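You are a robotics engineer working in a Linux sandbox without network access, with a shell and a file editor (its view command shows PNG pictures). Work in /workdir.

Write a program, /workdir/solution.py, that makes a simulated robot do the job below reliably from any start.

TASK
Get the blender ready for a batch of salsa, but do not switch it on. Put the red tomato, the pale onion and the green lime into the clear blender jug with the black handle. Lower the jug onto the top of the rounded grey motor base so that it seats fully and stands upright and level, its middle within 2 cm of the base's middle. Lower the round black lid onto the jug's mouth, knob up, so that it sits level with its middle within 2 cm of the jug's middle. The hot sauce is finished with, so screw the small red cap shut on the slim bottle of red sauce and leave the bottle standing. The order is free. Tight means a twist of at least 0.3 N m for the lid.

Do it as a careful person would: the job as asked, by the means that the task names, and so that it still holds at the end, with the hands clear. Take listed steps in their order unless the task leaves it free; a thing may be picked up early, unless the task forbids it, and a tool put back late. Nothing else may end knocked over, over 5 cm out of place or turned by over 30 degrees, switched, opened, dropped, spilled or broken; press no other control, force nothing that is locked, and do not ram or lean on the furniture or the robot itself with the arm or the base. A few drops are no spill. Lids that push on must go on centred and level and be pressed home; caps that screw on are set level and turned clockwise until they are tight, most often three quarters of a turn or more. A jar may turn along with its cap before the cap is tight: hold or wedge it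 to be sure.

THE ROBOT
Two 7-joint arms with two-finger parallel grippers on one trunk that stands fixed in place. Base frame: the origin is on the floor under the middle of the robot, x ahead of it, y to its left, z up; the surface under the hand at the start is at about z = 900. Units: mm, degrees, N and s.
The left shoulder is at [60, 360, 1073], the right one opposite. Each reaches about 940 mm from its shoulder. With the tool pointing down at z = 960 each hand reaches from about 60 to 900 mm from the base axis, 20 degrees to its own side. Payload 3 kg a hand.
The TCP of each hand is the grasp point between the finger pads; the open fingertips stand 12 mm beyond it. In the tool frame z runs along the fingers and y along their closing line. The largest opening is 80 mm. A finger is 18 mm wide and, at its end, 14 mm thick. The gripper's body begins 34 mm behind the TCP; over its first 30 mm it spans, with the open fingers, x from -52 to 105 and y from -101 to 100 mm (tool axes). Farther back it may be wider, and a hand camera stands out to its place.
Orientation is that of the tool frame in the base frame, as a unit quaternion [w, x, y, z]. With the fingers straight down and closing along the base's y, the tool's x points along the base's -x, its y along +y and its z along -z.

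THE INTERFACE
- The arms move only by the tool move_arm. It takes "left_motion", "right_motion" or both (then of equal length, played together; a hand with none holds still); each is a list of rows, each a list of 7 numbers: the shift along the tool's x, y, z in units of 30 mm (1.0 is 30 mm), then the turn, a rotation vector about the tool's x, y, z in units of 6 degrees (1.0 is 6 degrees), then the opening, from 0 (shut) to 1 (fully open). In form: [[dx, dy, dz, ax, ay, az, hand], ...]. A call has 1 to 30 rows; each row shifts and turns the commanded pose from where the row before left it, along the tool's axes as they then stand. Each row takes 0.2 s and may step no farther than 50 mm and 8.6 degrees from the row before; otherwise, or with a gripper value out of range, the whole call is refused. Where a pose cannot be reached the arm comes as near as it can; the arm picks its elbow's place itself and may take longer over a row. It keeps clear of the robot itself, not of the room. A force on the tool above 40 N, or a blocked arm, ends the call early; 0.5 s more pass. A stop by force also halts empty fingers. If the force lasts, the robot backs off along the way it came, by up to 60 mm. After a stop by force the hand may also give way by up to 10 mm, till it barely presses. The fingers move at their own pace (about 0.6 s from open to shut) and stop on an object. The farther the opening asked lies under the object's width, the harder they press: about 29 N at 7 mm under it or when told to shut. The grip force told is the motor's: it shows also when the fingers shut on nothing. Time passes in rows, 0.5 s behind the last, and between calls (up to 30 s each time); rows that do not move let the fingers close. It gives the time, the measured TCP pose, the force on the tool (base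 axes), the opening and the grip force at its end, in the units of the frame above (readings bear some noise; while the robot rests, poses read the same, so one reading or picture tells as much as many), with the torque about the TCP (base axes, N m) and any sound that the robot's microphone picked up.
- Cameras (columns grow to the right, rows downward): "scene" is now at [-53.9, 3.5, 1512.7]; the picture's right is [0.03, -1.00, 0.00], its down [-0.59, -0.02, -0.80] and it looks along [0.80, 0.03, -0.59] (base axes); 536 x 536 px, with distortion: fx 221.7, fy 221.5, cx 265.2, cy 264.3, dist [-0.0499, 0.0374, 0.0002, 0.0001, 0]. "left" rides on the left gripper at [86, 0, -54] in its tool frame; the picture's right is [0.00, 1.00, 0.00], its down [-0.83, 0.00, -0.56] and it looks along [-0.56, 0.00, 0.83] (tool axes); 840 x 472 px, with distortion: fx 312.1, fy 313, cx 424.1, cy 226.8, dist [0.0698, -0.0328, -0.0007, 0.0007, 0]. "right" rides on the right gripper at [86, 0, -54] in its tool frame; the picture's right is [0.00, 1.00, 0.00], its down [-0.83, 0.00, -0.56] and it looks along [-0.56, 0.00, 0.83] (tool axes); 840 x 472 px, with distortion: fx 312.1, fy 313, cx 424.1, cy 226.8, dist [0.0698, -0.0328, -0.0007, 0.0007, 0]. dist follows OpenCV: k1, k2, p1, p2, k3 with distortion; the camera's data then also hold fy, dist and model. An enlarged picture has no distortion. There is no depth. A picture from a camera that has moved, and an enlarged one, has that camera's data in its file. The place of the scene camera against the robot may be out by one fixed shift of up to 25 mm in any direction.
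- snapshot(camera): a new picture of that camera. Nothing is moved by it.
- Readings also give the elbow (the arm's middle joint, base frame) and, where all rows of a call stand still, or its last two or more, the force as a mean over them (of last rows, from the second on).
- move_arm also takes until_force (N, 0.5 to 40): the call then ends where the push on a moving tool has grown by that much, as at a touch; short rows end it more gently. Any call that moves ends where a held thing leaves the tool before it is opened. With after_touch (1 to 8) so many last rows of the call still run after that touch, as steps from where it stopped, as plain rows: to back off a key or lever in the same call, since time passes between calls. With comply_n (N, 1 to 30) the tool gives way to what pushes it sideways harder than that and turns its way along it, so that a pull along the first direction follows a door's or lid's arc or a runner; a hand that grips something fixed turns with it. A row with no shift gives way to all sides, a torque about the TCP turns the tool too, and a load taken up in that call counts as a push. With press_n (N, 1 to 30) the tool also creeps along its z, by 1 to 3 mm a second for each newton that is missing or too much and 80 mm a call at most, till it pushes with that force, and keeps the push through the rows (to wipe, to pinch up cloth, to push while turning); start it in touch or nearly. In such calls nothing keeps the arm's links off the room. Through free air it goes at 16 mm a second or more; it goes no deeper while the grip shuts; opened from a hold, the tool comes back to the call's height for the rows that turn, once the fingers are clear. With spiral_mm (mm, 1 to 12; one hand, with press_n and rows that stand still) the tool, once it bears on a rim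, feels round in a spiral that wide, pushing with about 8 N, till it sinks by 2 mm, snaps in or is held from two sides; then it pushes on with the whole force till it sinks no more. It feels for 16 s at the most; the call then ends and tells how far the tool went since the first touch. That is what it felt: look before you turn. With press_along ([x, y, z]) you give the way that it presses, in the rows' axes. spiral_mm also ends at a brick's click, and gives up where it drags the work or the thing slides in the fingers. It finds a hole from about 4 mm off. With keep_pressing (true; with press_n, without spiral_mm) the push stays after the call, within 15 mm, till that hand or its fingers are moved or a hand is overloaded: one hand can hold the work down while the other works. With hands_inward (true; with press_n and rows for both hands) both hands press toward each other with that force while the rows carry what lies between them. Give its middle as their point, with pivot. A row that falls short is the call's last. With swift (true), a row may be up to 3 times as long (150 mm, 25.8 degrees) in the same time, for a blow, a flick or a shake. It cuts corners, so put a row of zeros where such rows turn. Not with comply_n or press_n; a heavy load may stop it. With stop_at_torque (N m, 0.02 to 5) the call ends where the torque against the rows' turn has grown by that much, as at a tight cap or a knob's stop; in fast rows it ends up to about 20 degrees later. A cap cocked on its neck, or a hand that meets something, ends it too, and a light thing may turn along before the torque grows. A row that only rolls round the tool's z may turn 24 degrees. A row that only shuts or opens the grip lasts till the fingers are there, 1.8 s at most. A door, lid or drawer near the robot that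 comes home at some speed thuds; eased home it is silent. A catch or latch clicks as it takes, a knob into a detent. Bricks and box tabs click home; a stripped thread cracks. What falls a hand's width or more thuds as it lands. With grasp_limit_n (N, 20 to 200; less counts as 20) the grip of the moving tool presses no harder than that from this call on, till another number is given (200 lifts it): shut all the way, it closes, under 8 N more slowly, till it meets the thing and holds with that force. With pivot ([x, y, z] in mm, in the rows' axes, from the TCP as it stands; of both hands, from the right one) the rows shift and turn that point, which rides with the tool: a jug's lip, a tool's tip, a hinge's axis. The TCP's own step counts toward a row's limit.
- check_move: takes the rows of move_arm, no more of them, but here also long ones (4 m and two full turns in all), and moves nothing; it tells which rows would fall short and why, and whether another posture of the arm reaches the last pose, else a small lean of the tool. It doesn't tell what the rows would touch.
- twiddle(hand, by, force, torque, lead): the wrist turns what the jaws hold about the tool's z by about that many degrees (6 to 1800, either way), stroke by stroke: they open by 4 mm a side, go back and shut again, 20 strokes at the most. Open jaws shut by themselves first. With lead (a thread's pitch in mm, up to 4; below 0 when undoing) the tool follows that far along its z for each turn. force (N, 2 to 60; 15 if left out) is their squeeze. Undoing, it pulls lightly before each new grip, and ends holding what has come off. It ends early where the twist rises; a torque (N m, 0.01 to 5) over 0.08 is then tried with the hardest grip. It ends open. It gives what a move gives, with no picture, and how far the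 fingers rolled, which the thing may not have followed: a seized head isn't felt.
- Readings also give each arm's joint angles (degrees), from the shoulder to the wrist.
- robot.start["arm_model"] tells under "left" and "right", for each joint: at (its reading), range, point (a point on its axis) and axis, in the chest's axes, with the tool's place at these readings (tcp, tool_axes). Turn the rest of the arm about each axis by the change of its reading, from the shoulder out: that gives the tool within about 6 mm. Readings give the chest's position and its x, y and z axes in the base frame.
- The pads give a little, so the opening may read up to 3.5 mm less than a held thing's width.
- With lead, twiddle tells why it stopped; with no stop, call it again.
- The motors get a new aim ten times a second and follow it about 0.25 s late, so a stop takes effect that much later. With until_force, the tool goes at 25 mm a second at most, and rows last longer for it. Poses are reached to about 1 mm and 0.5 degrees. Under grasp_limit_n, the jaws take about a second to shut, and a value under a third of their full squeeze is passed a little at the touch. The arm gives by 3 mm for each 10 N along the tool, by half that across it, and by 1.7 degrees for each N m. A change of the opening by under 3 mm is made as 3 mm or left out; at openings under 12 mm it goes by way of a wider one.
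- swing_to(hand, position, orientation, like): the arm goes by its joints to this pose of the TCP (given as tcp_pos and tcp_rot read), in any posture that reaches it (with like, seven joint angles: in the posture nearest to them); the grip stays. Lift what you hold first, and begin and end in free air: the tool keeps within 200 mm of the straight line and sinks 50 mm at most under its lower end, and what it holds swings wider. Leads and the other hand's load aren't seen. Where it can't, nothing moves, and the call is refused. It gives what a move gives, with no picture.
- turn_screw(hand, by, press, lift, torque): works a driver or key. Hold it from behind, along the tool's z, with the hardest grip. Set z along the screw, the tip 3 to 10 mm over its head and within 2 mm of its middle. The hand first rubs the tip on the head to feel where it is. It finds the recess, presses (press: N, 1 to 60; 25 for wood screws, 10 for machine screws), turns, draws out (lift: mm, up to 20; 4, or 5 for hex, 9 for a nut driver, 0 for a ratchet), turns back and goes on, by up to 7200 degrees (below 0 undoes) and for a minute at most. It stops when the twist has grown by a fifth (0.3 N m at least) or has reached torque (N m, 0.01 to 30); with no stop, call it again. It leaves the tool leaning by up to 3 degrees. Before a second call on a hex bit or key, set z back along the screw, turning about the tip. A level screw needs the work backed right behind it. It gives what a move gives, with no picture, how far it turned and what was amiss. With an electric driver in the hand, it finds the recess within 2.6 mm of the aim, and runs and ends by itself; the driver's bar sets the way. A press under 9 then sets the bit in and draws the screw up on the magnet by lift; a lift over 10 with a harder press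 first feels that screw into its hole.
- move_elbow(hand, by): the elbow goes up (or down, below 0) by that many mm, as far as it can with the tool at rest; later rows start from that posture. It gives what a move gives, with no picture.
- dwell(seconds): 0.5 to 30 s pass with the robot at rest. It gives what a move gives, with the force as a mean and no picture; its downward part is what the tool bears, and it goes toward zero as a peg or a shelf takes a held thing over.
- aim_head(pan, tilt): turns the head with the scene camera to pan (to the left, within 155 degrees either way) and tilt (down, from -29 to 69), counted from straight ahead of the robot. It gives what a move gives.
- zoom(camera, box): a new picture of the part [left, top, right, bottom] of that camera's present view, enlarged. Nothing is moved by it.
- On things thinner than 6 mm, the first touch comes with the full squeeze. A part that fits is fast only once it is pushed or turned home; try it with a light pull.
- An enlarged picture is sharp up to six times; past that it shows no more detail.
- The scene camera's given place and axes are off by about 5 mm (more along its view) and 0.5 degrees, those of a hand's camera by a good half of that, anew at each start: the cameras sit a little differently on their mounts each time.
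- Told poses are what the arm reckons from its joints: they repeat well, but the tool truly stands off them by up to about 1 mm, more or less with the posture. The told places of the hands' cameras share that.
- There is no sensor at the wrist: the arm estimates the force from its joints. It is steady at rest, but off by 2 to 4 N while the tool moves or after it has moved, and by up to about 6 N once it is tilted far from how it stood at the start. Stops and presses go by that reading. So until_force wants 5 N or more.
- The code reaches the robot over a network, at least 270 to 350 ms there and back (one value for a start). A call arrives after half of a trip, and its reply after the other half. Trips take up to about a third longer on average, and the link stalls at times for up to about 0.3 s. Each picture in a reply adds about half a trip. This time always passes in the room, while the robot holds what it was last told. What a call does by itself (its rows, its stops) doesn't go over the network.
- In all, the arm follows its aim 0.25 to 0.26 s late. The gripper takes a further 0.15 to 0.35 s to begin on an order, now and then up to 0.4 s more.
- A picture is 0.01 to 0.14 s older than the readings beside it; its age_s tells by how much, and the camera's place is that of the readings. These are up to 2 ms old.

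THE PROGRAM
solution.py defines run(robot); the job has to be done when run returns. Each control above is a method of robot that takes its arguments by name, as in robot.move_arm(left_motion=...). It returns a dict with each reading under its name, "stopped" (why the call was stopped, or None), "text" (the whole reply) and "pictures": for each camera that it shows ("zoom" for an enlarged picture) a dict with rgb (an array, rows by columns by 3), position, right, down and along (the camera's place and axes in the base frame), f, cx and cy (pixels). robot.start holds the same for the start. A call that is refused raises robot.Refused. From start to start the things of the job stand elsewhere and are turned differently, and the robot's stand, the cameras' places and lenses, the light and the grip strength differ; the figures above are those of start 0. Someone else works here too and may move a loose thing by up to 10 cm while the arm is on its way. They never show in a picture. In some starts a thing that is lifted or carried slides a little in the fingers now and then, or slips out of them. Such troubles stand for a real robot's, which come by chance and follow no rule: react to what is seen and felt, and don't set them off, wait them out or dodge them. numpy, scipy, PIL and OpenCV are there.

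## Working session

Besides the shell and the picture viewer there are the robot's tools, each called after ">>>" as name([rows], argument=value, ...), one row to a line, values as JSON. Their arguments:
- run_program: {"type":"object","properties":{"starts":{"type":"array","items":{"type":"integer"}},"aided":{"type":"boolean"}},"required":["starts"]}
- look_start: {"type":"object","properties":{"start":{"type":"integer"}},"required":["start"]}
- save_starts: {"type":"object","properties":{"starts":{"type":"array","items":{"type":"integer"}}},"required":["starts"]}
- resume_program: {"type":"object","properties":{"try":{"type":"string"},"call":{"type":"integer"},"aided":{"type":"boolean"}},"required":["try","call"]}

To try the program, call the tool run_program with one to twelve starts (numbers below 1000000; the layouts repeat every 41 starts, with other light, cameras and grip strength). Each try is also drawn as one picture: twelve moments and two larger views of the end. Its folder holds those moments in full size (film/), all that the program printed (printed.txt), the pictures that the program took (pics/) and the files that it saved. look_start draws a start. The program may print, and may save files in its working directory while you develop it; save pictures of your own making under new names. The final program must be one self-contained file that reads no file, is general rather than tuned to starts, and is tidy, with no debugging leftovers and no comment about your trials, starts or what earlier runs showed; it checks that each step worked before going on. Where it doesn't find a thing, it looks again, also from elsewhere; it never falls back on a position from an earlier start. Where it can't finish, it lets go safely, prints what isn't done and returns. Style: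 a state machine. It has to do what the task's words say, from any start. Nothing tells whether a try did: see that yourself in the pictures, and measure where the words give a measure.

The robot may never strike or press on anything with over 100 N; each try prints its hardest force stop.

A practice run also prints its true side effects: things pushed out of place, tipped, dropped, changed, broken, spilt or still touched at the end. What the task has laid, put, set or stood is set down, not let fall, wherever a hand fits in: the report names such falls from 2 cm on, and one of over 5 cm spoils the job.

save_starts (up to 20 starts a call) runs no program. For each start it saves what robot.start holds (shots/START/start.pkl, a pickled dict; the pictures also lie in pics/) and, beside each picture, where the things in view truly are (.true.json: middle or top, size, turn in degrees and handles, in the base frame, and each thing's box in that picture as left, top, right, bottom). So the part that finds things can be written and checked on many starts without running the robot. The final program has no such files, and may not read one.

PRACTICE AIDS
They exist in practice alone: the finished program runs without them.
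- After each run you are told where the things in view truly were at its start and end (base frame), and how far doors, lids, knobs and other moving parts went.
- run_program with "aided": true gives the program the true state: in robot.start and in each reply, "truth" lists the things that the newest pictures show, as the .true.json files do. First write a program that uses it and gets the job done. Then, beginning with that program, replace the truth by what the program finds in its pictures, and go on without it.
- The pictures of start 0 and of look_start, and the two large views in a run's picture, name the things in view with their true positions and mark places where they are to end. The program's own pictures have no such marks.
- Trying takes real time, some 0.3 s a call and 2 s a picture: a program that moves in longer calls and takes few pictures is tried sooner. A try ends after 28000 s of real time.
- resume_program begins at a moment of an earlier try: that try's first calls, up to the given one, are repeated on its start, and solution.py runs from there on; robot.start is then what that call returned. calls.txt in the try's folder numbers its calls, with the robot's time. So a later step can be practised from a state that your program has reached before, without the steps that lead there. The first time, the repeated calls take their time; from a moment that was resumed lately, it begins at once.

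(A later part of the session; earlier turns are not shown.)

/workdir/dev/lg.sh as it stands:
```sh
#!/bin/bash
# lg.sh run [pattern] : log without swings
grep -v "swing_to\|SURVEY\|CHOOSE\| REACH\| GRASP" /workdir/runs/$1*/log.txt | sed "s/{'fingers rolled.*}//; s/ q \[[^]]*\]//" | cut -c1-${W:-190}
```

```bash
cd /workdir && ls && wc -l src/*.py && W=170 dev/lg.sh 039_start20 | tail -120
```

```text
__pycache__
dev
pics
runs
shots
solution.py
src
start0
v
   86 src/a_head.py
  290 src/b_vision.py
  197 src/c_model.py
  423 src/d_plan.py
  581 src/e_job.py
 1577 total
658 1064.0     move_arm right [ 370.3  109.3 1106.6] op 26.4 gf 37.9 F [ 0.6  1.6 -0.9]    
659 1065.9     move_arm right [ 370.4  109.7 1101.1] op 26.4 gf 37.9 F [ 0.3  2.  -1.2]  stopped in row 5 (right hand): the force on the tool changed by as much as was as
660 1066.9     move_arm right [ 370.3  110.  1106.3] op 26.4 gf 38.0 F [ 0.4  1.5 -1.5]    
661 1068.0     move_arm right [ 368.   110.4 1106. ] op 26.4 gf 38.6 F [ 0.5  1.2 -1.3]    
662 1069.8     move_arm right [ 368.   110.6 1101. ] op 26.4 gf 38.3 F [-0.4  1.5 -1. ]  stopped in row 5 (right hand): the force on the tool changed by as much as was as
663 1070.8     move_arm right [ 368.   111.9 1106.2] op 26.4 gf 38.0 F [-0.1  1.5 -2.6]    
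664 1071.9     move_arm right [ 366.   109.8 1105.9] op 26.4 gf 38.0 F [ 0.3  1.9 -1.2]    
665 1073.7     move_arm right [ 366.2  109.3 1101.2] op 26.4 gf 38.2 F [0.1 0.9 0.5]  stopped in row 5 (right hand): the force on the tool changed by as much as was asked
666 1074.7     move_arm right [ 366.   110.4 1105.7] op 26.4 gf 37.7 F [ 0.5  0.8 -0.7]    
667 1075.8     move_arm right [ 366.8  105.2 1106.7] op 26.4 gf 37.8 F [ 1.   1.2 -2.2]    
668 1077.6     move_arm right [ 366.7  106.2 1101. ] op 26.4 gf 37.4 F [ 0.6  1.5 -1.1]  stopped in row 5 (right hand): the force on the tool changed by as much as was as
669 1078.6     move_arm right [ 366.9  105.4 1105.8] op 26.4 gf 38.2 F [ 1.8  1.6 -1.8]    
670 1079.7     move_arm right [ 369.3  106.3 1106.6] op 26.4 gf 38.0 F [ 1.3  1.5 -1.8]    
671 1081.6     move_arm right [ 369.6  105.7 1101.1] op 26.4 gf 37.9 F [ 0.5  1.7 -0.9]  stopped in row 5 (right hand): the force on the tool changed by as much as was as
672 1082.6     move_arm right [ 369.7  106.  1106.3] op 26.4 gf 37.7 F [ 0.2  1.  -0.9]    
673 1083.7     move_arm right [ 371.   108.9 1106.3] op 26.4 gf 38.2 F [-0.1  1.7 -1.7]    
674 1085.4     move_arm right [ 371.2  108.6 1101.1] op 26.4 gf 37.8 F [ 0.7  3.1 -1.2]  stopped in row 4 (right hand): the force on the tool changed by as much as was as
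675 1086.5     move_arm right [ 371.   108.7 1106. ] op 26.4 gf 37.3 F [ 0.4  0.9 -0.7]    
676 1087.5     move_arm right [ 369.7  110.4 1106. ] op 26.4 gf 38.3 F [ 0.   0.6 -1.1]    
677 1089.4     move_arm right [ 369.9  111.4 1101.2] op 26.4 gf 38.2 F [ 0.4  1.1 -0.4]  stopped in row 5 (right hand): the force on the tool changed by as much as was as
678 1090.6     move_arm right [ 369.9  111.3 1105.7] op 26.4 gf 37.8 F [ 0.3  2.  -1.1]    
679 1091.6     move_arm right [ 366.3  110.8 1106.6] op 26.4 gf 38.0 F [-0.3  0.9 -2.6]    
680 1093.3     move_arm right [ 366.6  110.8 1101.1] op 26.4 gf 37.8 F [ 0.2  2.8 -0.9]  stopped in row 4 (right hand): the force on the tool changed by as much as was as
681 1094.3     move_arm right [ 366.8  110.7 1105.9] op 26.4 gf 38.2 F [ 0.2  1.3 -1.5]    
682 1095.4     move_arm right [ 364.6  109.4 1106. ] op 26.4 gf 37.8 F [ 0.9  0.9 -1.4]    
683 1097.3     move_arm right [ 365.   108.9 1101.1] op 26.4 gf 37.9 F [ 0.2  2.1 -2. ]  stopped in row 5 (right hand): the force on the tool changed by as much as was as
684 1098.3     move_arm right [ 365.5  108.4 1106.7] op 26.4 gf 38.1 F [ 1.   1.4 -0.4]    
685 1099.4     move_arm right [ 364.7  107.  1105. ] op 26.4 gf 38.5 F [ 0.9  1.5 -1.5]    
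686 1101.0     move_arm right [ 364.5  107.4 1101.2] op 26.4 gf 38.2 F [ 0.4  1.  -0.7]  stopped in row 4 (right hand): the force on the tool changed by as much as was as
687 1102.0     move_arm right [ 364.3  107.4 1106.3] op 26.4 gf 37.7 F [ 0.1  1.3 -1.3]    
688 1103.1     move_arm right [ 365.7  105.9 1105.7] op 26.4 gf 38.2 F [ 0.7  1.7 -2.3]    
689 1104.8     move_arm right [ 366.   106.2 1101. ] op 26.4 gf 37.7 F [ 1.2  1.3 -0.2]  stopped in row 5 (right hand): the force on the tool changed by as much as was as
690 1105.9     move_arm right [ 364.2  105.7 1105.6] op 26.4 gf 37.5 F [ 1.2  0.7 -1.9]    
691 1107.0     move_arm right [ 367.7  104.7 1106.9] op 26.4 gf 37.9 F [ 0.3  1.6 -1.4]    
692 1108.8     move_arm right [ 367.8  105.  1101.1] op 26.4 gf 38.1 F [0.9 1.3 0.2]  stopped in row 5 (right hand): the force on the tool changed by as much as was asked
693 1109.8     move_arm right [ 366.8  104.2 1106.3] op 26.4 gf 37.5 F [ 0.6  1.1 -2.2]    
694 1110.9     move_arm right [ 369.9  104.6 1106. ] op 26.4 gf 37.9 F [ 0.4  1.  -1.5]    
695 1112.7     move_arm right [ 369.2  104.8 1101.2] op 26.4 gf 37.8 F [ 1.2  0.8 -1.2]  stopped in row 5 (right hand): the force on the tool changed by as much as was as
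696 1113.8     move_arm right [ 368.2  104.3 1106.4] op 26.4 gf 38.1 F [ 0.9  1.8 -2.7]    
697 1114.8     move_arm right [ 371.8  106.2 1106.1] op 26.4 gf 38.0 F [ 1.1  1.2 -2.5]    
698 1116.6     move_arm right [ 371.7  106.4 1101. ] op 26.4 gf 37.8 F [ 0.9  0.6 -1.3]  stopped in row 5 (right hand): the force on the tool changed by as much as was as
699 1117.6     move_arm right [ 371.5  105.7 1106.5] op 26.4 gf 37.8 F [ 1.2  1.4 -1.4]    
700 1118.8     move_arm right [ 371.9  106.9 1106.3] op 26.4 gf 37.5 F [ 0.6  1.3 -1.4]    
701 1120.6     move_arm right [ 372.1  107.3 1101. ] op 26.4 gf 37.9 F [ 0.4  1.4 -0.8]  stopped in row 5 (right hand): the force on the tool changed by as much as was as
702 1121.6     move_arm right [ 371.7  107.3 1106.4] op 26.4 gf 38.5 F [ 1.2 -0.1 -2.2]    
703 1122.7     move_arm right [ 371.9  109.9 1106.5] op 26.4 gf 38.1 F [ 1.7 -0.3 -1.6]    
704 1124.5     move_arm right [ 372.1  109.8 1101.1] op 26.4 gf 37.3 F [ 0.8  1.2 -2.1]  stopped in row 5 (right hand): the force on the tool changed by as much as was as
705 1125.5     move_arm right [ 372.   109.7 1106.2] op 26.4 gf 38.2 F [ 0.8  2.5 -1.9]    
706 1126.6     move_arm right [ 371.1  111.1 1106.1] op 26.4 gf 38.3 F [ 0.7  1.7 -1.9]    
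707 1128.4     move_arm right [ 371.   111.1 1101. ] op 26.4 gf 38.6 F [ 0.2  1.4 -1. ]  stopped in row 5 (right hand): the force on the tool changed by as much as was as
708 1129.4     move_arm right [ 370.9  111.  1106. ] op 26.4 gf 37.8 F [ 0.2  2.4 -2.3]    
709 1130.5     move_arm right [ 368.8  112.6 1106.2] op 26.4 gf 38.2 F [ 0.3  1.6 -1.6]    
710 1132.4     move_arm right [ 369.1  113.1 1101.1] op 26.4 gf 38.4 F [ 0.3  1.3 -0.9]  stopped in row 5 (right hand): the force on the tool changed by as much as was as
711 1133.4     move_arm right [ 369.2  111.7 1106.1] op 26.4 gf 38.2 F [ 1.3  1.4 -1.9]    
712 1134.5     move_arm right [ 367.8  112.7 1106.2] op 26.4 gf 37.8 F [ 1.6  1.  -1.3]    
713 1136.3     move_arm right [ 367.7  113.1 1101.1] op 26.4 gf 38.0 F [ 1.7  0.5 -1.9]  stopped in row 5 (right hand): the force on the tool changed by as much as was as
714 1137.4     move_arm right [ 367.6  111.8 1105.7] op 26.4 gf 37.6 F [ 1.   1.4 -2. ]    
715 1138.4     move_arm right [ 364.9  111.5 1107. ] op 26.4 gf 37.5 F [ 0.7  0.6 -2.1]    
716 1140.2     move_arm right [ 365.   111.1 1100.9] op 26.4 gf 38.0 F [ 0.6  1.1 -0.5]  stopped in row 5 (right hand): the force on the tool changed by as much as was as
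717 1141.2     move_arm right [ 364.8  111.3 1106.2] op 26.4 gf 37.2 F [-0.3  1.3 -2.7]    
718 1142.3     move_arm right [ 364.8  109.2 1106. ] op 26.4 gf 38.0 F [ 0.5  0.9 -1.6]    
719 1144.2     move_arm right [ 365.4  109.8 1101. ] op 26.4 gf 38.0 F [ 0.   1.2 -0.9]  stopped in row 5 (right hand): the force on the tool changed by as much as was as
720 1145.2     move_arm right [ 363.9  109.4 1106.5] op 26.4 gf 37.9 F [ 0.2  0.2 -2.2]    
721 1146.3     move_arm right [ 365.3  104.6 1106.1] op 26.4 gf 38.0 F [ 0.  2. -3.]    
722 1148.0     move_arm right [ 365.9  105.  1101.1] op 26.4 gf 37.3 F [ 1.4  1.6 -0.7]  stopped in row 5 (right hand): the force on the tool changed by as much as was as
723 1149.1     move_arm right [ 365.9  104.8 1106.2] op 26.4 gf 38.1 F [ 0.   0.9 -1.9]    
724 1150.1     move_arm right [ 370.7  104.6 1105.9] op 26.4 gf 38.2 F [-0.6  1.5 -2.3]    
725 1152.0     move_arm right [ 370.5  104.6 1101.1] op 26.4 gf 38.6 F [ 0.4  1.3 -0.5]  stopped in row 5 (right hand): the force on the tool changed by as much as was as
726 1153.0     move_arm right [ 370.6  104.8 1105.9] op 26.4 gf 37.8 F [ 0.3  0.8 -3.5]    
727 1154.0     move_arm right [ 371.9  108.  1106.6] op 26.4 gf 38.2 F [ 0.6  2.1 -2.8]    
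728 1155.9     move_arm right [ 373.   108.3 1101.2] op 26.4 gf 38.6 F [ 0.6  1.6 -1.2]  stopped in row 5 (right hand): the force on the tool changed by as much as was as
729 1156.9     move_arm right [ 372.6  108.1 1105.8] op 26.4 gf 38.3 F [ 1.5 -0.5 -2.3]    
730 1158.0     move_arm right [ 370.   113.5 1106.3] op 26.4 gf 37.8 F [ 0.6  1.1 -2.7]    
731 1159.8     move_arm right [ 370.1  112.7 1101.1] op 26.4 gf 38.2 F [ 1.   1.5 -0.8]  stopped in row 5 (right hand): the force on the tool changed by as much as was as
732 1160.8     move_arm right [ 370.6  112.8 1105.9] op 26.4 gf 37.9 F [ 0.6  0.3 -1.7]    
733 1161.8     move_arm right [ 366.3  112.  1105.9] op 26.4 gf 38.1 F [ 1.2  1.1 -1.2]    
734 1163.7     move_arm right [ 366.   112.3 1101.1] op 26.4 gf 38.0 F [ 0.7  0.4 -0.7]  stopped in row 5 (right hand): the force on the tool changed by as much as was as
735 1164.7     move_arm right [ 366.1  112.4 1106.4] op 26.4 gf 38.3 F [ 1.   0.6 -1.9]    
736 1165.8     move_arm right [ 363.6  108.2 1106. ] op 26.4 gf 38.2 F [ 0.4  0.  -1.7]    
737 1167.6     move_arm right [ 364.   108.8 1101.2] op 26.4 gf 38.1 F [-0.1  1.  -1.6]  stopped in row 5 (right hand): the force on the tool changed by as much as was as
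738 1168.6     move_arm right [ 363.3  108.6 1105.8] op 26.4 gf 37.9 F [ 1.1  0.6 -2.2]    
738 1168.6 TROUBLE seat the cap did not find its seat
738 1168.6 RECOVER
739 1169.7     move_arm right [ 367.9  108.1 1125.1] op 26.4 gf 38.1 F [ 1.2  0.2 -2.9]    
740 1171.3     move_arm right [ 388.1  180.  1126.1] op 26.4 gf 37.8 F [ 0.3  0.  -1.6]    
741 1174.2     move_arm right [392.  182.3 939.9] op 26.4 gf 38.0 F [-0.1  0.8  0.5]    
742 1176.9     move_arm right [393.2 181.8 918.1] op 26.4 gf 38.1 F [ 0.5  1.4 -0.6]  stopped in row 8 (right hand): the force on the tool changed by as much as was asked
743 1178.7     move_arm right [393.1 181.7 918.1] op 52.5 gf 0.0 F [ 0.2  1.4 -1.1]    
744 1180.8     move_arm right [404.5 203.5 972.5] op 52.5 gf 0.1 F [ 0.8  1.2 -1.8]    
748 1189.2     move_arm right [ 309.9 -330.1 1400.3] op 80.0 gf 0.0 F [ 0.4  0.5 -1. ]    
750 1189.2   FOUND lid[0 0 0] jug[1 0 0] base[-2 -1  0] bottle[0 0 0] cap@[389 180 900] lost set()
750 1189.2   CONF lid 0.00 lid 0.19 jug 0.66 jug 0.59 bottle 0.42 bottle 0.60 cap 0.80 cap 0.00
752 1189.2   FOUND lid[0 0 0] jug[1 0 0] base[-2 -1  0] bottle[0 0 0] cap@[389 180 900] lost set()
752 1189.2   CONF lid 0.00 lid 0.19 jug 0.65 jug 0.59 bottle 0.42 bottle 0.60 cap 0.80 cap 0.00
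754 1189.2   FOUND lid[0 0 0] jug[1 0 0] base[-2 -1  0] bottle[0 0 0] cap@[389 180 900] lost set()
754 1189.2   CONF lid 0.00 lid 0.19 jug 0.65 jug 0.59 bottle 0.42 bottle 0.60 cap 0.80 cap 0.00
756 1189.2   FOUND lid[0 0 0] jug[1 0 0] base[-2 -1  0] bottle[0 0 0] cap@[389 180 900] lost set()
756 1189.2   CONF lid 0.00 lid 0.19 jug 0.65 jug 0.59 bottle 0.42 bottle 0.60 cap 0.80 cap 0.00
756 1189.2 PLAN jug bottle -> home left cost 5 lean -12.0 place [ 368.2  108.5 1069. ] end [ 491.3  -26.2 1069. ] cpu 3
758 1203.2     move_arm left [ 350.4  114.8 1157.1] op 56.0 gf 0.0 F [0.6 0.6 0. ]    
759 1203.2   SEE bottle 0.45 at [365.3 109.6 900. ] moved [-2.9  1.   0. ] err [-2.7  0.6  0. ] tilt 0
760 1207.2     move_arm left [ 360.3  111.7 1098.1] op 56.0 gf 0.0 F [0.1 1.9 0.3]    
761 1207.2   SEE bottle 0.48 at [365.6 109.3 900. ] moved [ 0.3 -0.3  0. ] err [-2.4  0.3  0. ] tilt 0
762 1209.9     move_arm left [ 365.2  109.9 1068.7] op 56.0 gf 0.1 F [-0.6  0.5 -1. ]    
763 1209.9   SEE bottle 0.50 at [365.3 109.3 900. ] moved [-0.3  0.   0. ] err [-2.7  0.3  0. ] tilt 0
764 1212.4     move_arm left [ 365.1  109.9 1069.1] op 21.9 gf 37.8 F [-0.6  1.1 -0.8]    
764 1212.4 CARRY
765 1213.9     move_arm left [ 365.1  108.9 1090.6] op 21.9 gf 37.7 F [ 0.4  1.1 -3.8]    
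766 1214.9     move_arm left [ 367.9  108.8 1093.3] op 21.9 gf 38.1 F [-0.4  1.6 -3.5]    
767 1217.8     move_arm left [ 491.3  -26.8 1093.5] op 21.9 gf 38.0 F [-0.7  3.  -2.6]    
767 1217.8 LOWER
768 1220.6     move_arm left [ 492.1  -26.4 1069.3] op 21.9 gf 38.0 F [ 0.4  1.6 -1.7]  stopped in row 10 (left hand): the force on the tool changed by as much as was ask
768 1220.6 RELEASE
769 1222.3     move_arm left [ 492.1  -26.5 1069.4] op 55.8 gf 0.1 F [0.5 1.6 0.5]    
770 1224.5     move_arm left [ 482.7  -18.8 1128. ] op 55.8 gf 0.1 F [0.7 2.2 0.4]    
771 1224.5   SEE bottle 0.43 at [492.8 -27.  900. ] moved [ 1.5 -0.7  0. ] err [-1.2  2.   0. ] tilt 0
774 1230.6     move_arm left [ 310.   330.3 1400. ] op 79.8 gf 0.0 F [ 0.7  0.  -0.5]    
776 1230.6   FOUND lid[0 0 0] jug[1 0 0] base[-2 -1  0] bottle[-1  2  0] cap@[389 180 900] lost set()
776 1230.6   CONF lid 0.00 lid 0.19 jug 0.65 jug 0.59 bottle 0.53 bottle 0.57 cap 0.79 cap 0.82
776 1230.6 REPORT
```

```bash
cd /workdir && cat src/e_job.py
```

```text
# ---------------------------------------------------------------- the robot

class Body:
    """The robot's controls, in poses and postures instead of rows."""

    def __init__(self, robot):
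        self.robot, self.now = robot, dict(robot.start)
        self.asked = dict.fromkeys(HANDS, 80.0)
        self.shift, self.cast = {}, {}

    def call(self, control, **arguments):
        """Runs a control and tells why it stopped, if it did."""
        try:
            reply = getattr(self.robot, control)(**arguments)
        except self.robot.Refused as refusal:
            raise Refusal(f"{control} was refused: {refusal}") from None
        self.now.update(reply)
        return reply.get("stopped")

    def read(self, hand, reading):
        return np.array(self.now[f"{hand}_{reading}"], float)

    def pose(self, hand):
        return self.read(hand, "tcp_pos"), Rotation.from_quat(np.roll(self.read(hand, "tcp_rot"), -1)).as_matrix()

    def posture(self, hand):
        return self.read(hand, "joint angles")

    def calibrate(self, hand):
        """Finds how the hand camera sits on its mount from the present picture, and gives that view."""
        picture = self.now["pictures"][hand]
        view = View(picture)
        shift, score = camera_shift(view, *self.pose(hand), self.read(hand, "opening"))
        self.shift[hand], self.cast[hand] = shift * (score > 0.45), view.cast
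        return View(picture, self.shift[hand], self.cast[hand])

    def view(self, hand):
        self.call("snapshot", camera=hand)
        return View(self.now["pictures"][hand], self.shift[hand], self.cast[hand])

    def grip(self, hand, opening, **options):
        """Drives the fingers to an opening; asks again if a thing that shifts between them ends the call."""
        self.asked[hand] = opening
        for _ in range(3):
            if not self.call("move_arm", **{hand + "_motion": [[0, 0, 0, 0, 0, 0, opening / 80]] * 2}, **options):
                break

    def move(self, hand, pose, pace, touch=None, within=6):
        """A straight move, pace mm to a row. With touch (N), tells whether it ended at a touch."""
        at, rows = self.pose(hand), []
        for place, axes in between(at, pose, min(steps(at, pose, pace, 5), 30)):
            rows.append([*((place - at[0]) @ at[1] / 30), *(np.degrees(rotvec(at[1].T @ axes)) / 6), self.asked[hand] / 80])
            at = place, axes
        options = {"until_force": touch} if touch else {}
        stopped = self.call("move_arm", **{hand + "_motion": np.round(rows, 4).tolist()}, **options)
        if stopped and touch and "as much as was asked" in stopped:
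            return True
        if stopped:
            raise (Slip if "left the tool" in stopped else Trouble)(stopped)
        if steps(self.pose(hand), pose, within, within / 2) > 1:
            raise Trouble(f"the {hand} hand fell short of its pose")
        return False

    def swing(self, hand, arm, route, stage=45):
        """Goes by the joints through a list of postures, in stages of so many degrees."""
        for start, end in zip(route, route[1:]):
            stages = int(np.abs((end - start) * (1, 1, 1, 1, 0.7, 0.7, 0.3)).max() // stage) + 1
            for q in np.linspace(start, end, stages + 1)[1:]:
                place, axes = arm.pose(q[None])
                stopped = self.call("swing_to", hand=hand, position=place[0].tolist(), like=q.tolist(),
                                    orientation=np.roll(Rotation.from_matrix(axes[0]).as_quat(), 1).tolist())
                if stopped or np.abs(self.posture(hand) - q).max() > 25:
                    raise Trouble(stopped or f"the {hand} arm took another posture")


# ---------------------------------------------------------------- the job

BLENDER_STEPS = {
    "jug": "the jug is not on the motor base", "onion": "the onion is not in the jug",
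    "lime": "the lime is not in the jug", "tomato": "the tomato is not in the jug", "lid": "the lid is not on the jug",
}
SAUCE_STEPS = {
    "cap": "the cap is not on the bottle", "screw": "the cap is not screwed tight", "home": "the bottle is not back in its place",
}
WAITS_FOR = {"lid": ("jug",) + FRUITS, "home": ("cap", "screw")}
MOST_TRIES = 7

# For each thing: the least outline score to know it where it is expected, and to trust a find elsewhere.
SCORES = {"tomato": (0.3, 0.45), "lime": (0.3, 0.45), "onion": (0.25, 0.35), "lid": (0.28, 0.4),
          "jug": (0.25, 0.38), "base": (0.55, 0.78), "bottle": (0.15, 0.22), "cap": (0.28, 0.38)}

# For each thing: the opening asked and the force limit to hold it, and the least and the most that the opening then reads.
HOLDS = {"tomato": (63.6, 200, 52, 69), "lime": (40, 20, 41, 62), "onion": (64, 28, 64.5, 78), "lid": (0, 200, 42, 56),
         "cap": (0, 200, 20, 31), "bottle": (0, 200, 16, 50), "jug": (0, 200, 1.2, 10)}

# Things that drop into a mouth: how deep, and how far apart to try when they land on its rim.
SEATS = {"lid": (LID_PLUG, 4.5), "cap": (11, 1.5)}


def rings_of_tries(count):
    """Offsets on a honeycomb of unit pitch, nearest first."""
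    offsets = grid(span(3, 1), span(3, 1)) @ [(1, 0, 0), (0.5, 0.866, 0)]
    return offsets[np.lexsort((bearing(offsets), norm(offsets).round(2)))[:count]]


class Job:
    """The state machine. Each state is a method that returns the name of the next one."""

    def __init__(self, robot):
        self.body, self.world, self.tactics = Body(robot), World(), Tactics(robot.start)
        self.done, self.tries, self.lost = {"home"}, Counter(), set(SCORES)
        self.steps = self.plan = self.in_hand = self.home = None
        self.trail, self.backs, self.views = [], {}, []

    def run(self):
        state = "orient"
        while state != "end":
            try:
                state = getattr(self, state)()
            except Trouble as trouble:
                print(f"{state}: {trouble}")
                self.tries["recover"] += 1
                state = "recover" if self.tries["recover"] < 40 else "give_up"

    # ---- states

    def orient(self):
        """Calibrates the hand cameras and finds the counter."""
        views = [self.body.calibrate(hand) for hand in HANDS]
        self.world.origin, self.world.turn, _ = find_room(views)
        self.tactics.aim_rest(np.array([620.0, 0, COUNTER]))
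        for hand in HANDS:
            self.body.swing(hand, self.tactics.arms[hand], [self.body.posture(hand), self.tactics.rest[hand]])
        self.views = views + [self.body.view(hand) for hand in HANDS]
        self.world.origin, self.world.turn, _ = find_room(self.views)
        self.tactics.aim_rest(self.world.from_room(np.array([250, 300, COUNTER])))
        return "survey"

    def survey(self):
        """With both hands at rest, checks where the things are; looks from elsewhere for any that are lost."""
        self.rest_hands()
        views, self.views = self.views or [self.body.view(hand) for hand in HANDS], []
        self.find_things(views, SCORES)
        targets = [self.world.place[name] for name in self.lost if name in self.world.place]
        targets += list(self.world.from_room(np.array([(330, 90, 900), (330, 380, 900), (120, 430, 900), (120, 130, 900.0)])))
        for target in targets:
            if self.lost:
                self.find_things(self.look_at(target), self.lost.copy())
        for name in self.lost:
            print(f"The {name} is nowhere to be seen.")
            self.world.place.pop(name, None)
        self.lost.clear()
        self.rest_hands()
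        return "choose"

    def choose(self):
        """Plans the first open step that can be done now."""
        if self.steps is None:
            first = {"base", "bottle", "cap"} <= set(self.world.place) and self.tactics.sauce_goes_first(self.world)
            self.steps = [*SAUCE_STEPS, *BLENDER_STEPS] if first else [*BLENDER_STEPS, *SAUCE_STEPS]
        left = [step for step in self.steps if step not in self.done and self.tries[step] < MOST_TRIES]
        for step in left:
            if not set(WAITS_FOR.get(step, ())) & set(left):
                self.plan = self.plan_step(step) or self.plan_step(step)
                if self.plan:
                    self.tries[step] += 1
                    return "reach"
        if not left:
            return "report"
        self.tries[left[0]] += 3
        self.lost = set(SCORES) - set(self.world.place) - self.done
        return "survey"

    def reach(self):
        """Brings the open fingers round the thing, looking at it on the way."""
        plan, hand = self.plan, self.plan.hand
        self.travel(hand, plan.q_before)
        self.approach(hand, plan, plan.name, 72 if plan.goal == "held" else GRIPS[plan.name][0])
        return "grasp"

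    def grasp(self):
        plan, body = self.plan, self.body
        body.grip(plan.hand, HOLDS[plan.name][0], grasp_limit_n=HOLDS[plan.name][1])
        if plan.name == "tomato":
            self.feel_for_tomato()
        self.check_hold()
        if plan.goal == "held":
            return "screw"
        if plan.name == "bottle" and self.home is None:
            self.home = self.world.place["bottle"]
        self.in_hand, self.trail = (np.eye(3), -plan.offset @ plan.axes), [(plan.place, plan.axes)]
        return "carry"

    def carry(self):
        plan = self.plan
        for i, place in enumerate(plan.path):
            pose = place, plan.axes if i < 2 else plan.end_axes
            if i == 0 or steps(self.body.pose(plan.hand), self.corrected(pose), 2, 1) > 1:
                self.bring(pose, 8 if i == 0 else 20)
                self.trail.append(pose)
                self.steady(pose)
            if plan.goal == "base" and i in (0, 3):
                self.check_base()
        return "seat" if plan.name in SEATS and plan.goal != "counter" else "lower"

    def lower(self):
        """Sets the thing down, or holds a fruit as deep in the jug's mouth as the hand fits."""
        plan = self.plan
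        hover = plan.end + HOVER * UP, plan.end_axes
        if plan.goal == "jug":
            self.aim_at_mouth()
        elif self.steady(hover):
            self.steady(hover)
        beyond = 0 if plan.goal == "jug" else 5 if plan.name in FRUITS else 12
        for short in (6, 20):
            touched = self.bring((plan.end - beyond * UP, plan.end_axes), 3.5, 10 if plan.name == "jug" else 7)
            if plan.name == "jug" and not touched:
                raise Trouble("nothing bears the jug")
            if self.above_end() < short:
                return "release"
        raise Trouble(f"the {plan.name} met something on the way down")

    def seat(self):
        """Lowers the lid or the cap into its mouth; where it lands on the rim, tries a little beside."""
        plan = self.plan
        depth, pitch = SEATS[plan.name]
        if plan.name == "cap":
            self.aim_at_neck()
        for offset in pitch * rings_of_tries(37):
            above = plan.end + offset + 5 * UP, plan.end_axes
            self.bring(above, 8)
            if not self.bring((plan.end + offset - (depth + 10) * UP, plan.end_axes), 2.5, 6):
                self.lost.add(plan.goal)
                raise Trouble(f"nothing bears the {plan.name}")
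            if self.above_end() < -0.6 * depth:
                plan["foot"] = plan.foot + offset
                return "release"
            self.bring(above, 8)
        raise Trouble(f"the {plan.name} did not find its seat")

    def release(self):
        """Lets go, draws back and sees whether the thing stands as it should."""
        plan, world = self.plan, self.world
        self.let_go()
        if plan.name in FRUITS and plan.goal == "jug":
            self.seek_in_jug([self.body.view(plan.hand)], plan.name)
            if plan.name not in self.done:
                raise Trouble(f"the {plan.name} is not seen in the jug")
            return "survey"
        self.sight(plan.hand, plan.name, 26 if plan.name == "jug" else 20)
        if plan.name == "bottle":
            self.done = self.done | {"home"} if norm(world.place["bottle"] - self.home) < 35 else self.done - {"home"}
        elif plan.goal != "counter":
            if norm(flat(world.place[plan.name] - world.place[plan.goal])) > 11:
                raise Trouble(f"the {plan.name} is off the middle of the {plan.goal}")
            self.done.add(plan.name)
            if plan.name == "cap":
                del world.place["cap"]
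        return "survey"

    def screw(self):
        """With the bottle held, the other hand turns the cap till it is tight."""
        hand, body = OTHER[self.plan.hand], self.body
        self.travel(hand, self.plan.turn.q_before)
        self.approach(hand, self.plan.turn, "bottle", 50)
        body.grip(hand, 0, grasp_limit_n=200)
        if not 24 < body.read(hand, "opening") < 30:
            self.done.discard("cap")
            self.lost.add("cap")
            raise Trouble("the cap is not on the bottle")
        rolled, stopped = 0, None
        while rolled < 1400 and not stopped:
            stopped = body.call("twiddle", hand=hand, by=540, force=20, torque=0.45, lead=3.5)
            rolled += abs(body.now.get("fingers rolled", 540))
        body.asked[hand] = 50
        if "twist" not in (stopped or ""):
            raise Trouble(f"the cap did not come tight ({stopped})")
        self.back_off(hand)
        self.sight(hand, "bottle", 10)
        self.done.add("screw")
        self.travel(hand, self.tactics.rest[hand])
        self.back_off(self.plan.hand)
        return "survey"

    def recover(self):
        """Puts back what is still held, the way it came, and frees both hands."""
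        if self.in_hand is not None:
            while self.trail and self.holding():
                place, axes = self.trail.pop()
                if self.trail:
                    self.bring((place, axes), 20)
                else:
                    self.bring((place - 5 * UP, axes), 3.5, 8)
            self.let_go()
        for hand in reversed(list(self.backs)):
            self.back_off(hand)
            self.travel(hand, self.tactics.rest[hand])
        return "survey"

    def give_up(self):
        for hand in HANDS:
            try:
                self.body.grip(hand, 80)
            except Trouble as trouble:
                print(trouble)
        return "report"

    def report(self):
        missing = [text for step, text in {**BLENDER_STEPS, **SAUCE_STEPS}.items() if step not in self.done]
        print("Not done: " + "; ".join(missing) + "." if missing else "The blender is ready and the sauce is shut.")
        return "end"

    # ---- looking

    def find_things(self, views, names):
        """Brings the beliefs about the named things up to date, as far as the views show them."""
        world = self.world
        for name in SCORES:
            stowed = name in self.done and name not in world.place
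            covered = name == "base" and self.on_base()
            if name in names and not stowed and not covered and not (name in world.place and self.confirm(views, name)):
                if name in self.lost or name not in world.place:
                    self.search_for(views, name, None)
                    if name in FRUITS and name in self.lost:
                        self.seek_in_jug(views, name)
                elif name not in self.done:
                    self.search_for(views, name, world.place[name])
            hull = RED_HULLS.get(name)
            for view in views if hull is not None else ():
                if name in world.place:
                    view.drain(world.place[name] + hull)
                elif name in self.done and "jug" in world.place:
                    view.drain(world.place["jug"] + turned((55, 20), (66, JUG_HEIGHT)))

    def confirm(self, views, name):
        """Whether a thing is seen about where it is believed to be. A belief from close by beats a far view."""
        world = self.world
        known, lost = world.place[name], name in self.lost
        place, yaw, score = max((refine([view], name, known, world.yaw[name], 10) for view in views), key=lambda fit: fit[2])
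        if score < SCORES[name][lost]:
            return False
        if lost:
            world.place[name], world.yaw[name] = place, yaw
            self.lost.discard(name)
        return True

    def on_base(self):
        """Whether the jug stands on the base, and so hides the hub by which the base is known."""
        carried = self.in_hand is not None and self.plan.name == "jug"
        return not carried and self.world.place.get("jug", 0 * UP)[2] > COUNTER + 50

    def search_for(self, views, name, near):
        """Searches the free part of the counter, or only that around a place."""
        world = self.world
        tiles = world.from_room(grid(np.arange(40, 640, 80), np.arange(40, 720, 80), [COUNTER]))
        others = [(world.place[other], radius_of(other) + radius_of(name) - 22)
                  for other in world.place if other != name and other not in self.lost]

        def allowed(places):
            free = world.on_counter(places, 10) & (near is None or norm(flat(places - near)) < 125)
            for place, distance in others:
                free &= norm(flat(places - place)) > distance
            return free

        place, yaw, score = search(views, name, tiles if near is None else tiles[norm(flat(tiles - near)) < 180], allowed)
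        if score > SCORES[name][1] and (near is None or norm(place - near) > 15):
            world.place[name], world.yaw[name] = place, yaw
            self.lost.discard(name)
            self.done.discard(name)

    def seek_in_jug(self, views, name):
        """Counts a fruit as done if it shows inside the jug."""
        world = self.world
        if "jug" in world.place and max(fruit_in_jug(view, name, world.place["jug"]) for view in views) > 0.35:
            world.place.pop(name, None)
            self.lost.discard(name)
            self.done.add(name)

    def look_at(self, target):
        """A view of a place on the counter from nearly above it, by the hand that gets there more easily."""
        toward = unit(flat(-target))
        eyes = np.array([flat(target) + back * toward + z * UP for back in (30, 120, 220) for z in (1330, 1420)])
        self.rest_hands()
        options = [(hand, self.tactics.planner(self.world, hand).viewpoint(target, eyes, self.tactics.rest[hand]))
                   for hand in HANDS]
        hand, pose = min(options, key=lambda option: cost_of(option[1]))
        if pose is not None:
            self.travel(hand, pose.q)
        return [self.body.view(hand)]

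    def sight(self, hand, name, reach):
        """Measures a thing from close by. The flatter the line of sight, the less it tells of the thing's distance."""
        world, view = self.world, self.body.view(hand)
        known, yaw = world.place[name], world.yaw[name]
        bottle = "bottle side" if view.origin[2] < known[2] + 150 else "cap on" if "cap" in self.done else "bottle"
        shape = {"bottle": bottle, "cap": "cap top"}.get(name, name)
        if name == "jug":
            place, score = standing_jug(view, known, reach, not self.done.isdisjoint(FRUITS))
        else:
            place, yaw, score = refine([view], shape, known, yaw, reach)
        if score < SCORES[name][0] or norm(place - known) > reach:
            self.lost.add(name)
            raise Trouble(f"the {name} is not where it was expected")
        ray = unit(known + SHAPES[shape][-1][2].mean(0)[2] * UP - view.origin)
        doubt, away = max(1 - (ray[2] / 0.55) ** 2, 0), unit(flat(ray))
        world.place[name], world.yaw[name] = place - doubt * ((place - known) @ away) * away, yaw
        self.lost.discard(name)

    def check_base(self):
        known = self.world.place["base"]
        self.find_things([self.body.view(OTHER[self.plan.hand])], ["base"])
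        if norm(self.world.place["base"] - known) > 0:
            raise Trouble("the motor base has moved")

    def aim_at_mouth(self):
        """With a fruit over the jug, makes sure that the jug is there: by its rim, or else by the idle hand's view."""
        plan, known = self.plan, self.world.place["jug"]
        place, score = standing_jug(self.body.view(plan.hand), known, 7, True)
        if score > 0.2:
            self.world.place["jug"] = (known + place) / 2
            self.aim(self.world.place["jug"])
        elif not self.confirm([self.body.view(OTHER[plan.hand])], "jug"):
            self.lost.add("jug")
            raise Trouble("the jug is not where it was expected")

    def aim_at_neck(self):
        plan, world = self.plan, self.world
        place, _, score = refine([self.body.view(plan.hand)], "neck", world.place["bottle"], 0, 7)
        if score < 0.25:
            self.lost.add("bottle")
            raise Trouble("the bottle is not where it was expected")
        world.place["bottle"] = place
        self.aim(place)

    def aim(self, middle):
        """Shifts the end of the plan sideways, so that the held thing comes over this middle."""
        shift = flat(middle - self.plan.foot)
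        self.plan.update(end=self.plan.end + shift, foot=self.plan.foot + shift)

    # ---- handling

    def plan_step(self, step):
        world, tactics = self.world, self.tactics
        needs = {"jug": ("jug", "base"), "cap": ("cap", "bottle"), "screw": ("bottle",), "home": ("bottle",)}
        if not all(name in world.place for name in needs.get(step, (step, "jug"))):
            return None
        if step == "home":
            return tactics.back_to(world, "bottle", self.home)
        if step == "screw":
            return tactics.screwing(world, 3) if "cap" in self.done else None
        if step in FRUITS:
            return tactics.into_jug(world, step)
        return {"jug": tactics.onto_base, "lid": tactics.onto_jug, "cap": tactics.onto_bottle}[step](world)

    def travel(self, hand, q):
        """Moves an arm through free air to a posture; where that fails, by a closer way and in shorter stages."""
        planner = self.tactics.planner(self.world, hand, self.body.posture(OTHER[hand]))
        for margin, stage in (25, 45), (25, 25), (20, 20), (16, 15), (12, 15), (8, 10):
            route = planner.free_path(self.body.posture(hand), q, self.tactics.rest[hand], margin)
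            if route is not None:
                with contextlib.suppress(Refusal):
                    return self.body.swing(hand, planner.arm, route, stage)
        raise Trouble(f"no free way for the {hand} arm")

    def rest_hands(self):
        for hand, q in self.tactics.rest.items():
            if np.abs(self.body.posture(hand) - q).max() > 12:
                self.travel(hand, q)
            if self.body.asked[hand] < 80:
                self.body.grip(hand, 80)

    def approach(self, hand, plan, name, opening):
        """Goes in along the fingers, in stages, and aims anew at each by what the hand's camera sees."""
        planned, way = plan.place, norm(plan.place - plan.before)
        self.body.grip(hand, opening)
        for distance in (way / 3, 0):
            self.sight(hand, name, 14)
            plan["place"] = self.world.place[name] + plan.offset
            if norm(plan.place - planned) > 14:
                raise Trouble(f"the {name} has moved")
            self.backs[hand] = opening, way - distance
            if self.body.move(hand, (plan.place - distance * plan.axes[:, 2], plan.axes), 5, touch=9):
                if norm(self.body.pose(hand)[0] - plan.place) > 4:
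                    raise Trouble(f"the hand met something on its way to the {name}")
        self.sight(hand, name, 14)
        if "path" in plan:
            plan.path[0] = plan.place + LIFT * UP

    def back_off(self, hand):
        """Opens the fingers and draws them back along themselves."""
        opening, distance = self.backs.pop(hand)
        self.body.grip(hand, opening)
        place, axes = self.body.pose(hand)
        self.body.move(hand, (place - distance * axes[:, 2], axes), 10, within=25)

    def feel_for_tomato(self):
        """Shuts a little farther each time till the tomato is just held: asked for more, the jaws would crush it."""
        hand, body = self.plan.hand, self.body
        while body.asked[hand] > 56:
            first = body.read(hand, "grip_force")
            body.grip(hand, body.asked[hand])
            force = (first + body.read(hand, "grip_force")) / 2
            if 2.4 < force < 7:
                return
            opening = body.asked[hand] - (1 if force < 1.2 else 0.6)
            body.grip(hand, opening + 5)
            body.grip(hand, opening)

    def let_go(self):
        """Opens the hand and draws it clear. The thing is taken to be where it was left, till it has been seen."""
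        plan, world = self.plan, self.world
        place = self.body.pose(plan.hand)[0]
        at_start, at_end = norm(place - plan.place), norm(place - plan.end)
        if at_end < min(at_start, 80):
            sunk = SEATS[plan.name][0] if plan.name in SEATS and plan.goal != "counter" else 0
            world.place[plan.name], world.yaw[plan.name] = plan.foot - sunk * UP, world.yaw[plan.name] + plan.turn
        self.lost.add(plan.name)
        self.in_hand, self.backs[plan.hand] = None, (GRIPS[plan.name][0], 60 if min(at_start, at_end) < 100 else 0)
        self.back_off(plan.hand)

    def holding(self):
        hand, (least, most) = self.plan.hand, HOLDS[self.plan.name][2:]
        return least < self.body.read(hand, "opening") < most and self.body.read(hand, "grip_force") > 0.6

    def check_hold(self):
        if not self.holding():
            raise Trouble(f"the {self.plan.name} is not in the hand")

    def corrected(self, pose):
        """The pose that puts the held thing where this planned pose would, given how it now sits in the fingers."""
        (place, axes), (tilt, foot) = pose, self.in_hand
        return place + axes @ (-self.plan.offset @ self.plan.axes - tilt @ foot), axes @ tilt

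    def above_end(self):
        """How much higher the held thing is than the plan would have it at its end."""
        return self.body.pose(self.plan.hand)[0][2] - self.corrected((self.plan.end, self.plan.end_axes))[0][2]

    def bring(self, pose, pace, touch=None):
        """Moves the held thing to a planned pose, going on after a slide in the fingers; tells of a touch."""
        hand = self.plan.hand
        for _ in range(6):
            try:
                touched = self.body.move(hand, self.corrected(pose), pace, touch)
            except Slip:
                self.body.grip(hand, self.body.asked[hand])
                self.check_hold()
                self.see_hold()
            else:
                self.check_hold()
                return touched
        raise Trouble(f"the {self.plan.name} keeps slipping")

    def see_hold(self):
        """Sees how the jug, the lid or the cap now hangs in the fingers."""
        plan = self.plan
        place, axes = self.body.pose(plan.hand)
        if plan.name == "jug":
            offset = spin(UP, bearing(axes[:, 1]) - bearing(plan.axes[:, 1])) @ plan.offset
            foot, axis, score = hanging_jug(self.body.view(plan.hand), place - flat(offset), offset[2])
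            tilt = Rotation.align_vectors([UP @ plan.axes], [axis @ axes])[0]
            if score > 0.35 and np.degrees(tilt.magnitude()) < 30:
                self.in_hand = tilt.as_matrix(), (foot - place) @ axes
        elif plan.name in SEATS:
            foot = place + axes @ self.in_hand[1]
            drop, score = slide_in_fingers(self.body.view(plan.hand), plan.name, foot)
            if score > 0.45 and drop > 4.5:
                self.in_hand = np.eye(3), (foot - drop * UP - place) @ axes

    def steady(self, pose):
        """Makes up for any sag or slide of the held thing at a planned pose; tells whether there was one."""
        self.see_hold()
        askew = steps(self.body.pose(self.plan.hand), self.corrected(pose), 3.5, 1.5) > 1
        if askew:
            self.bring(pose, 8)
        return askew


def run(robot):
    Job(robot).run()
```

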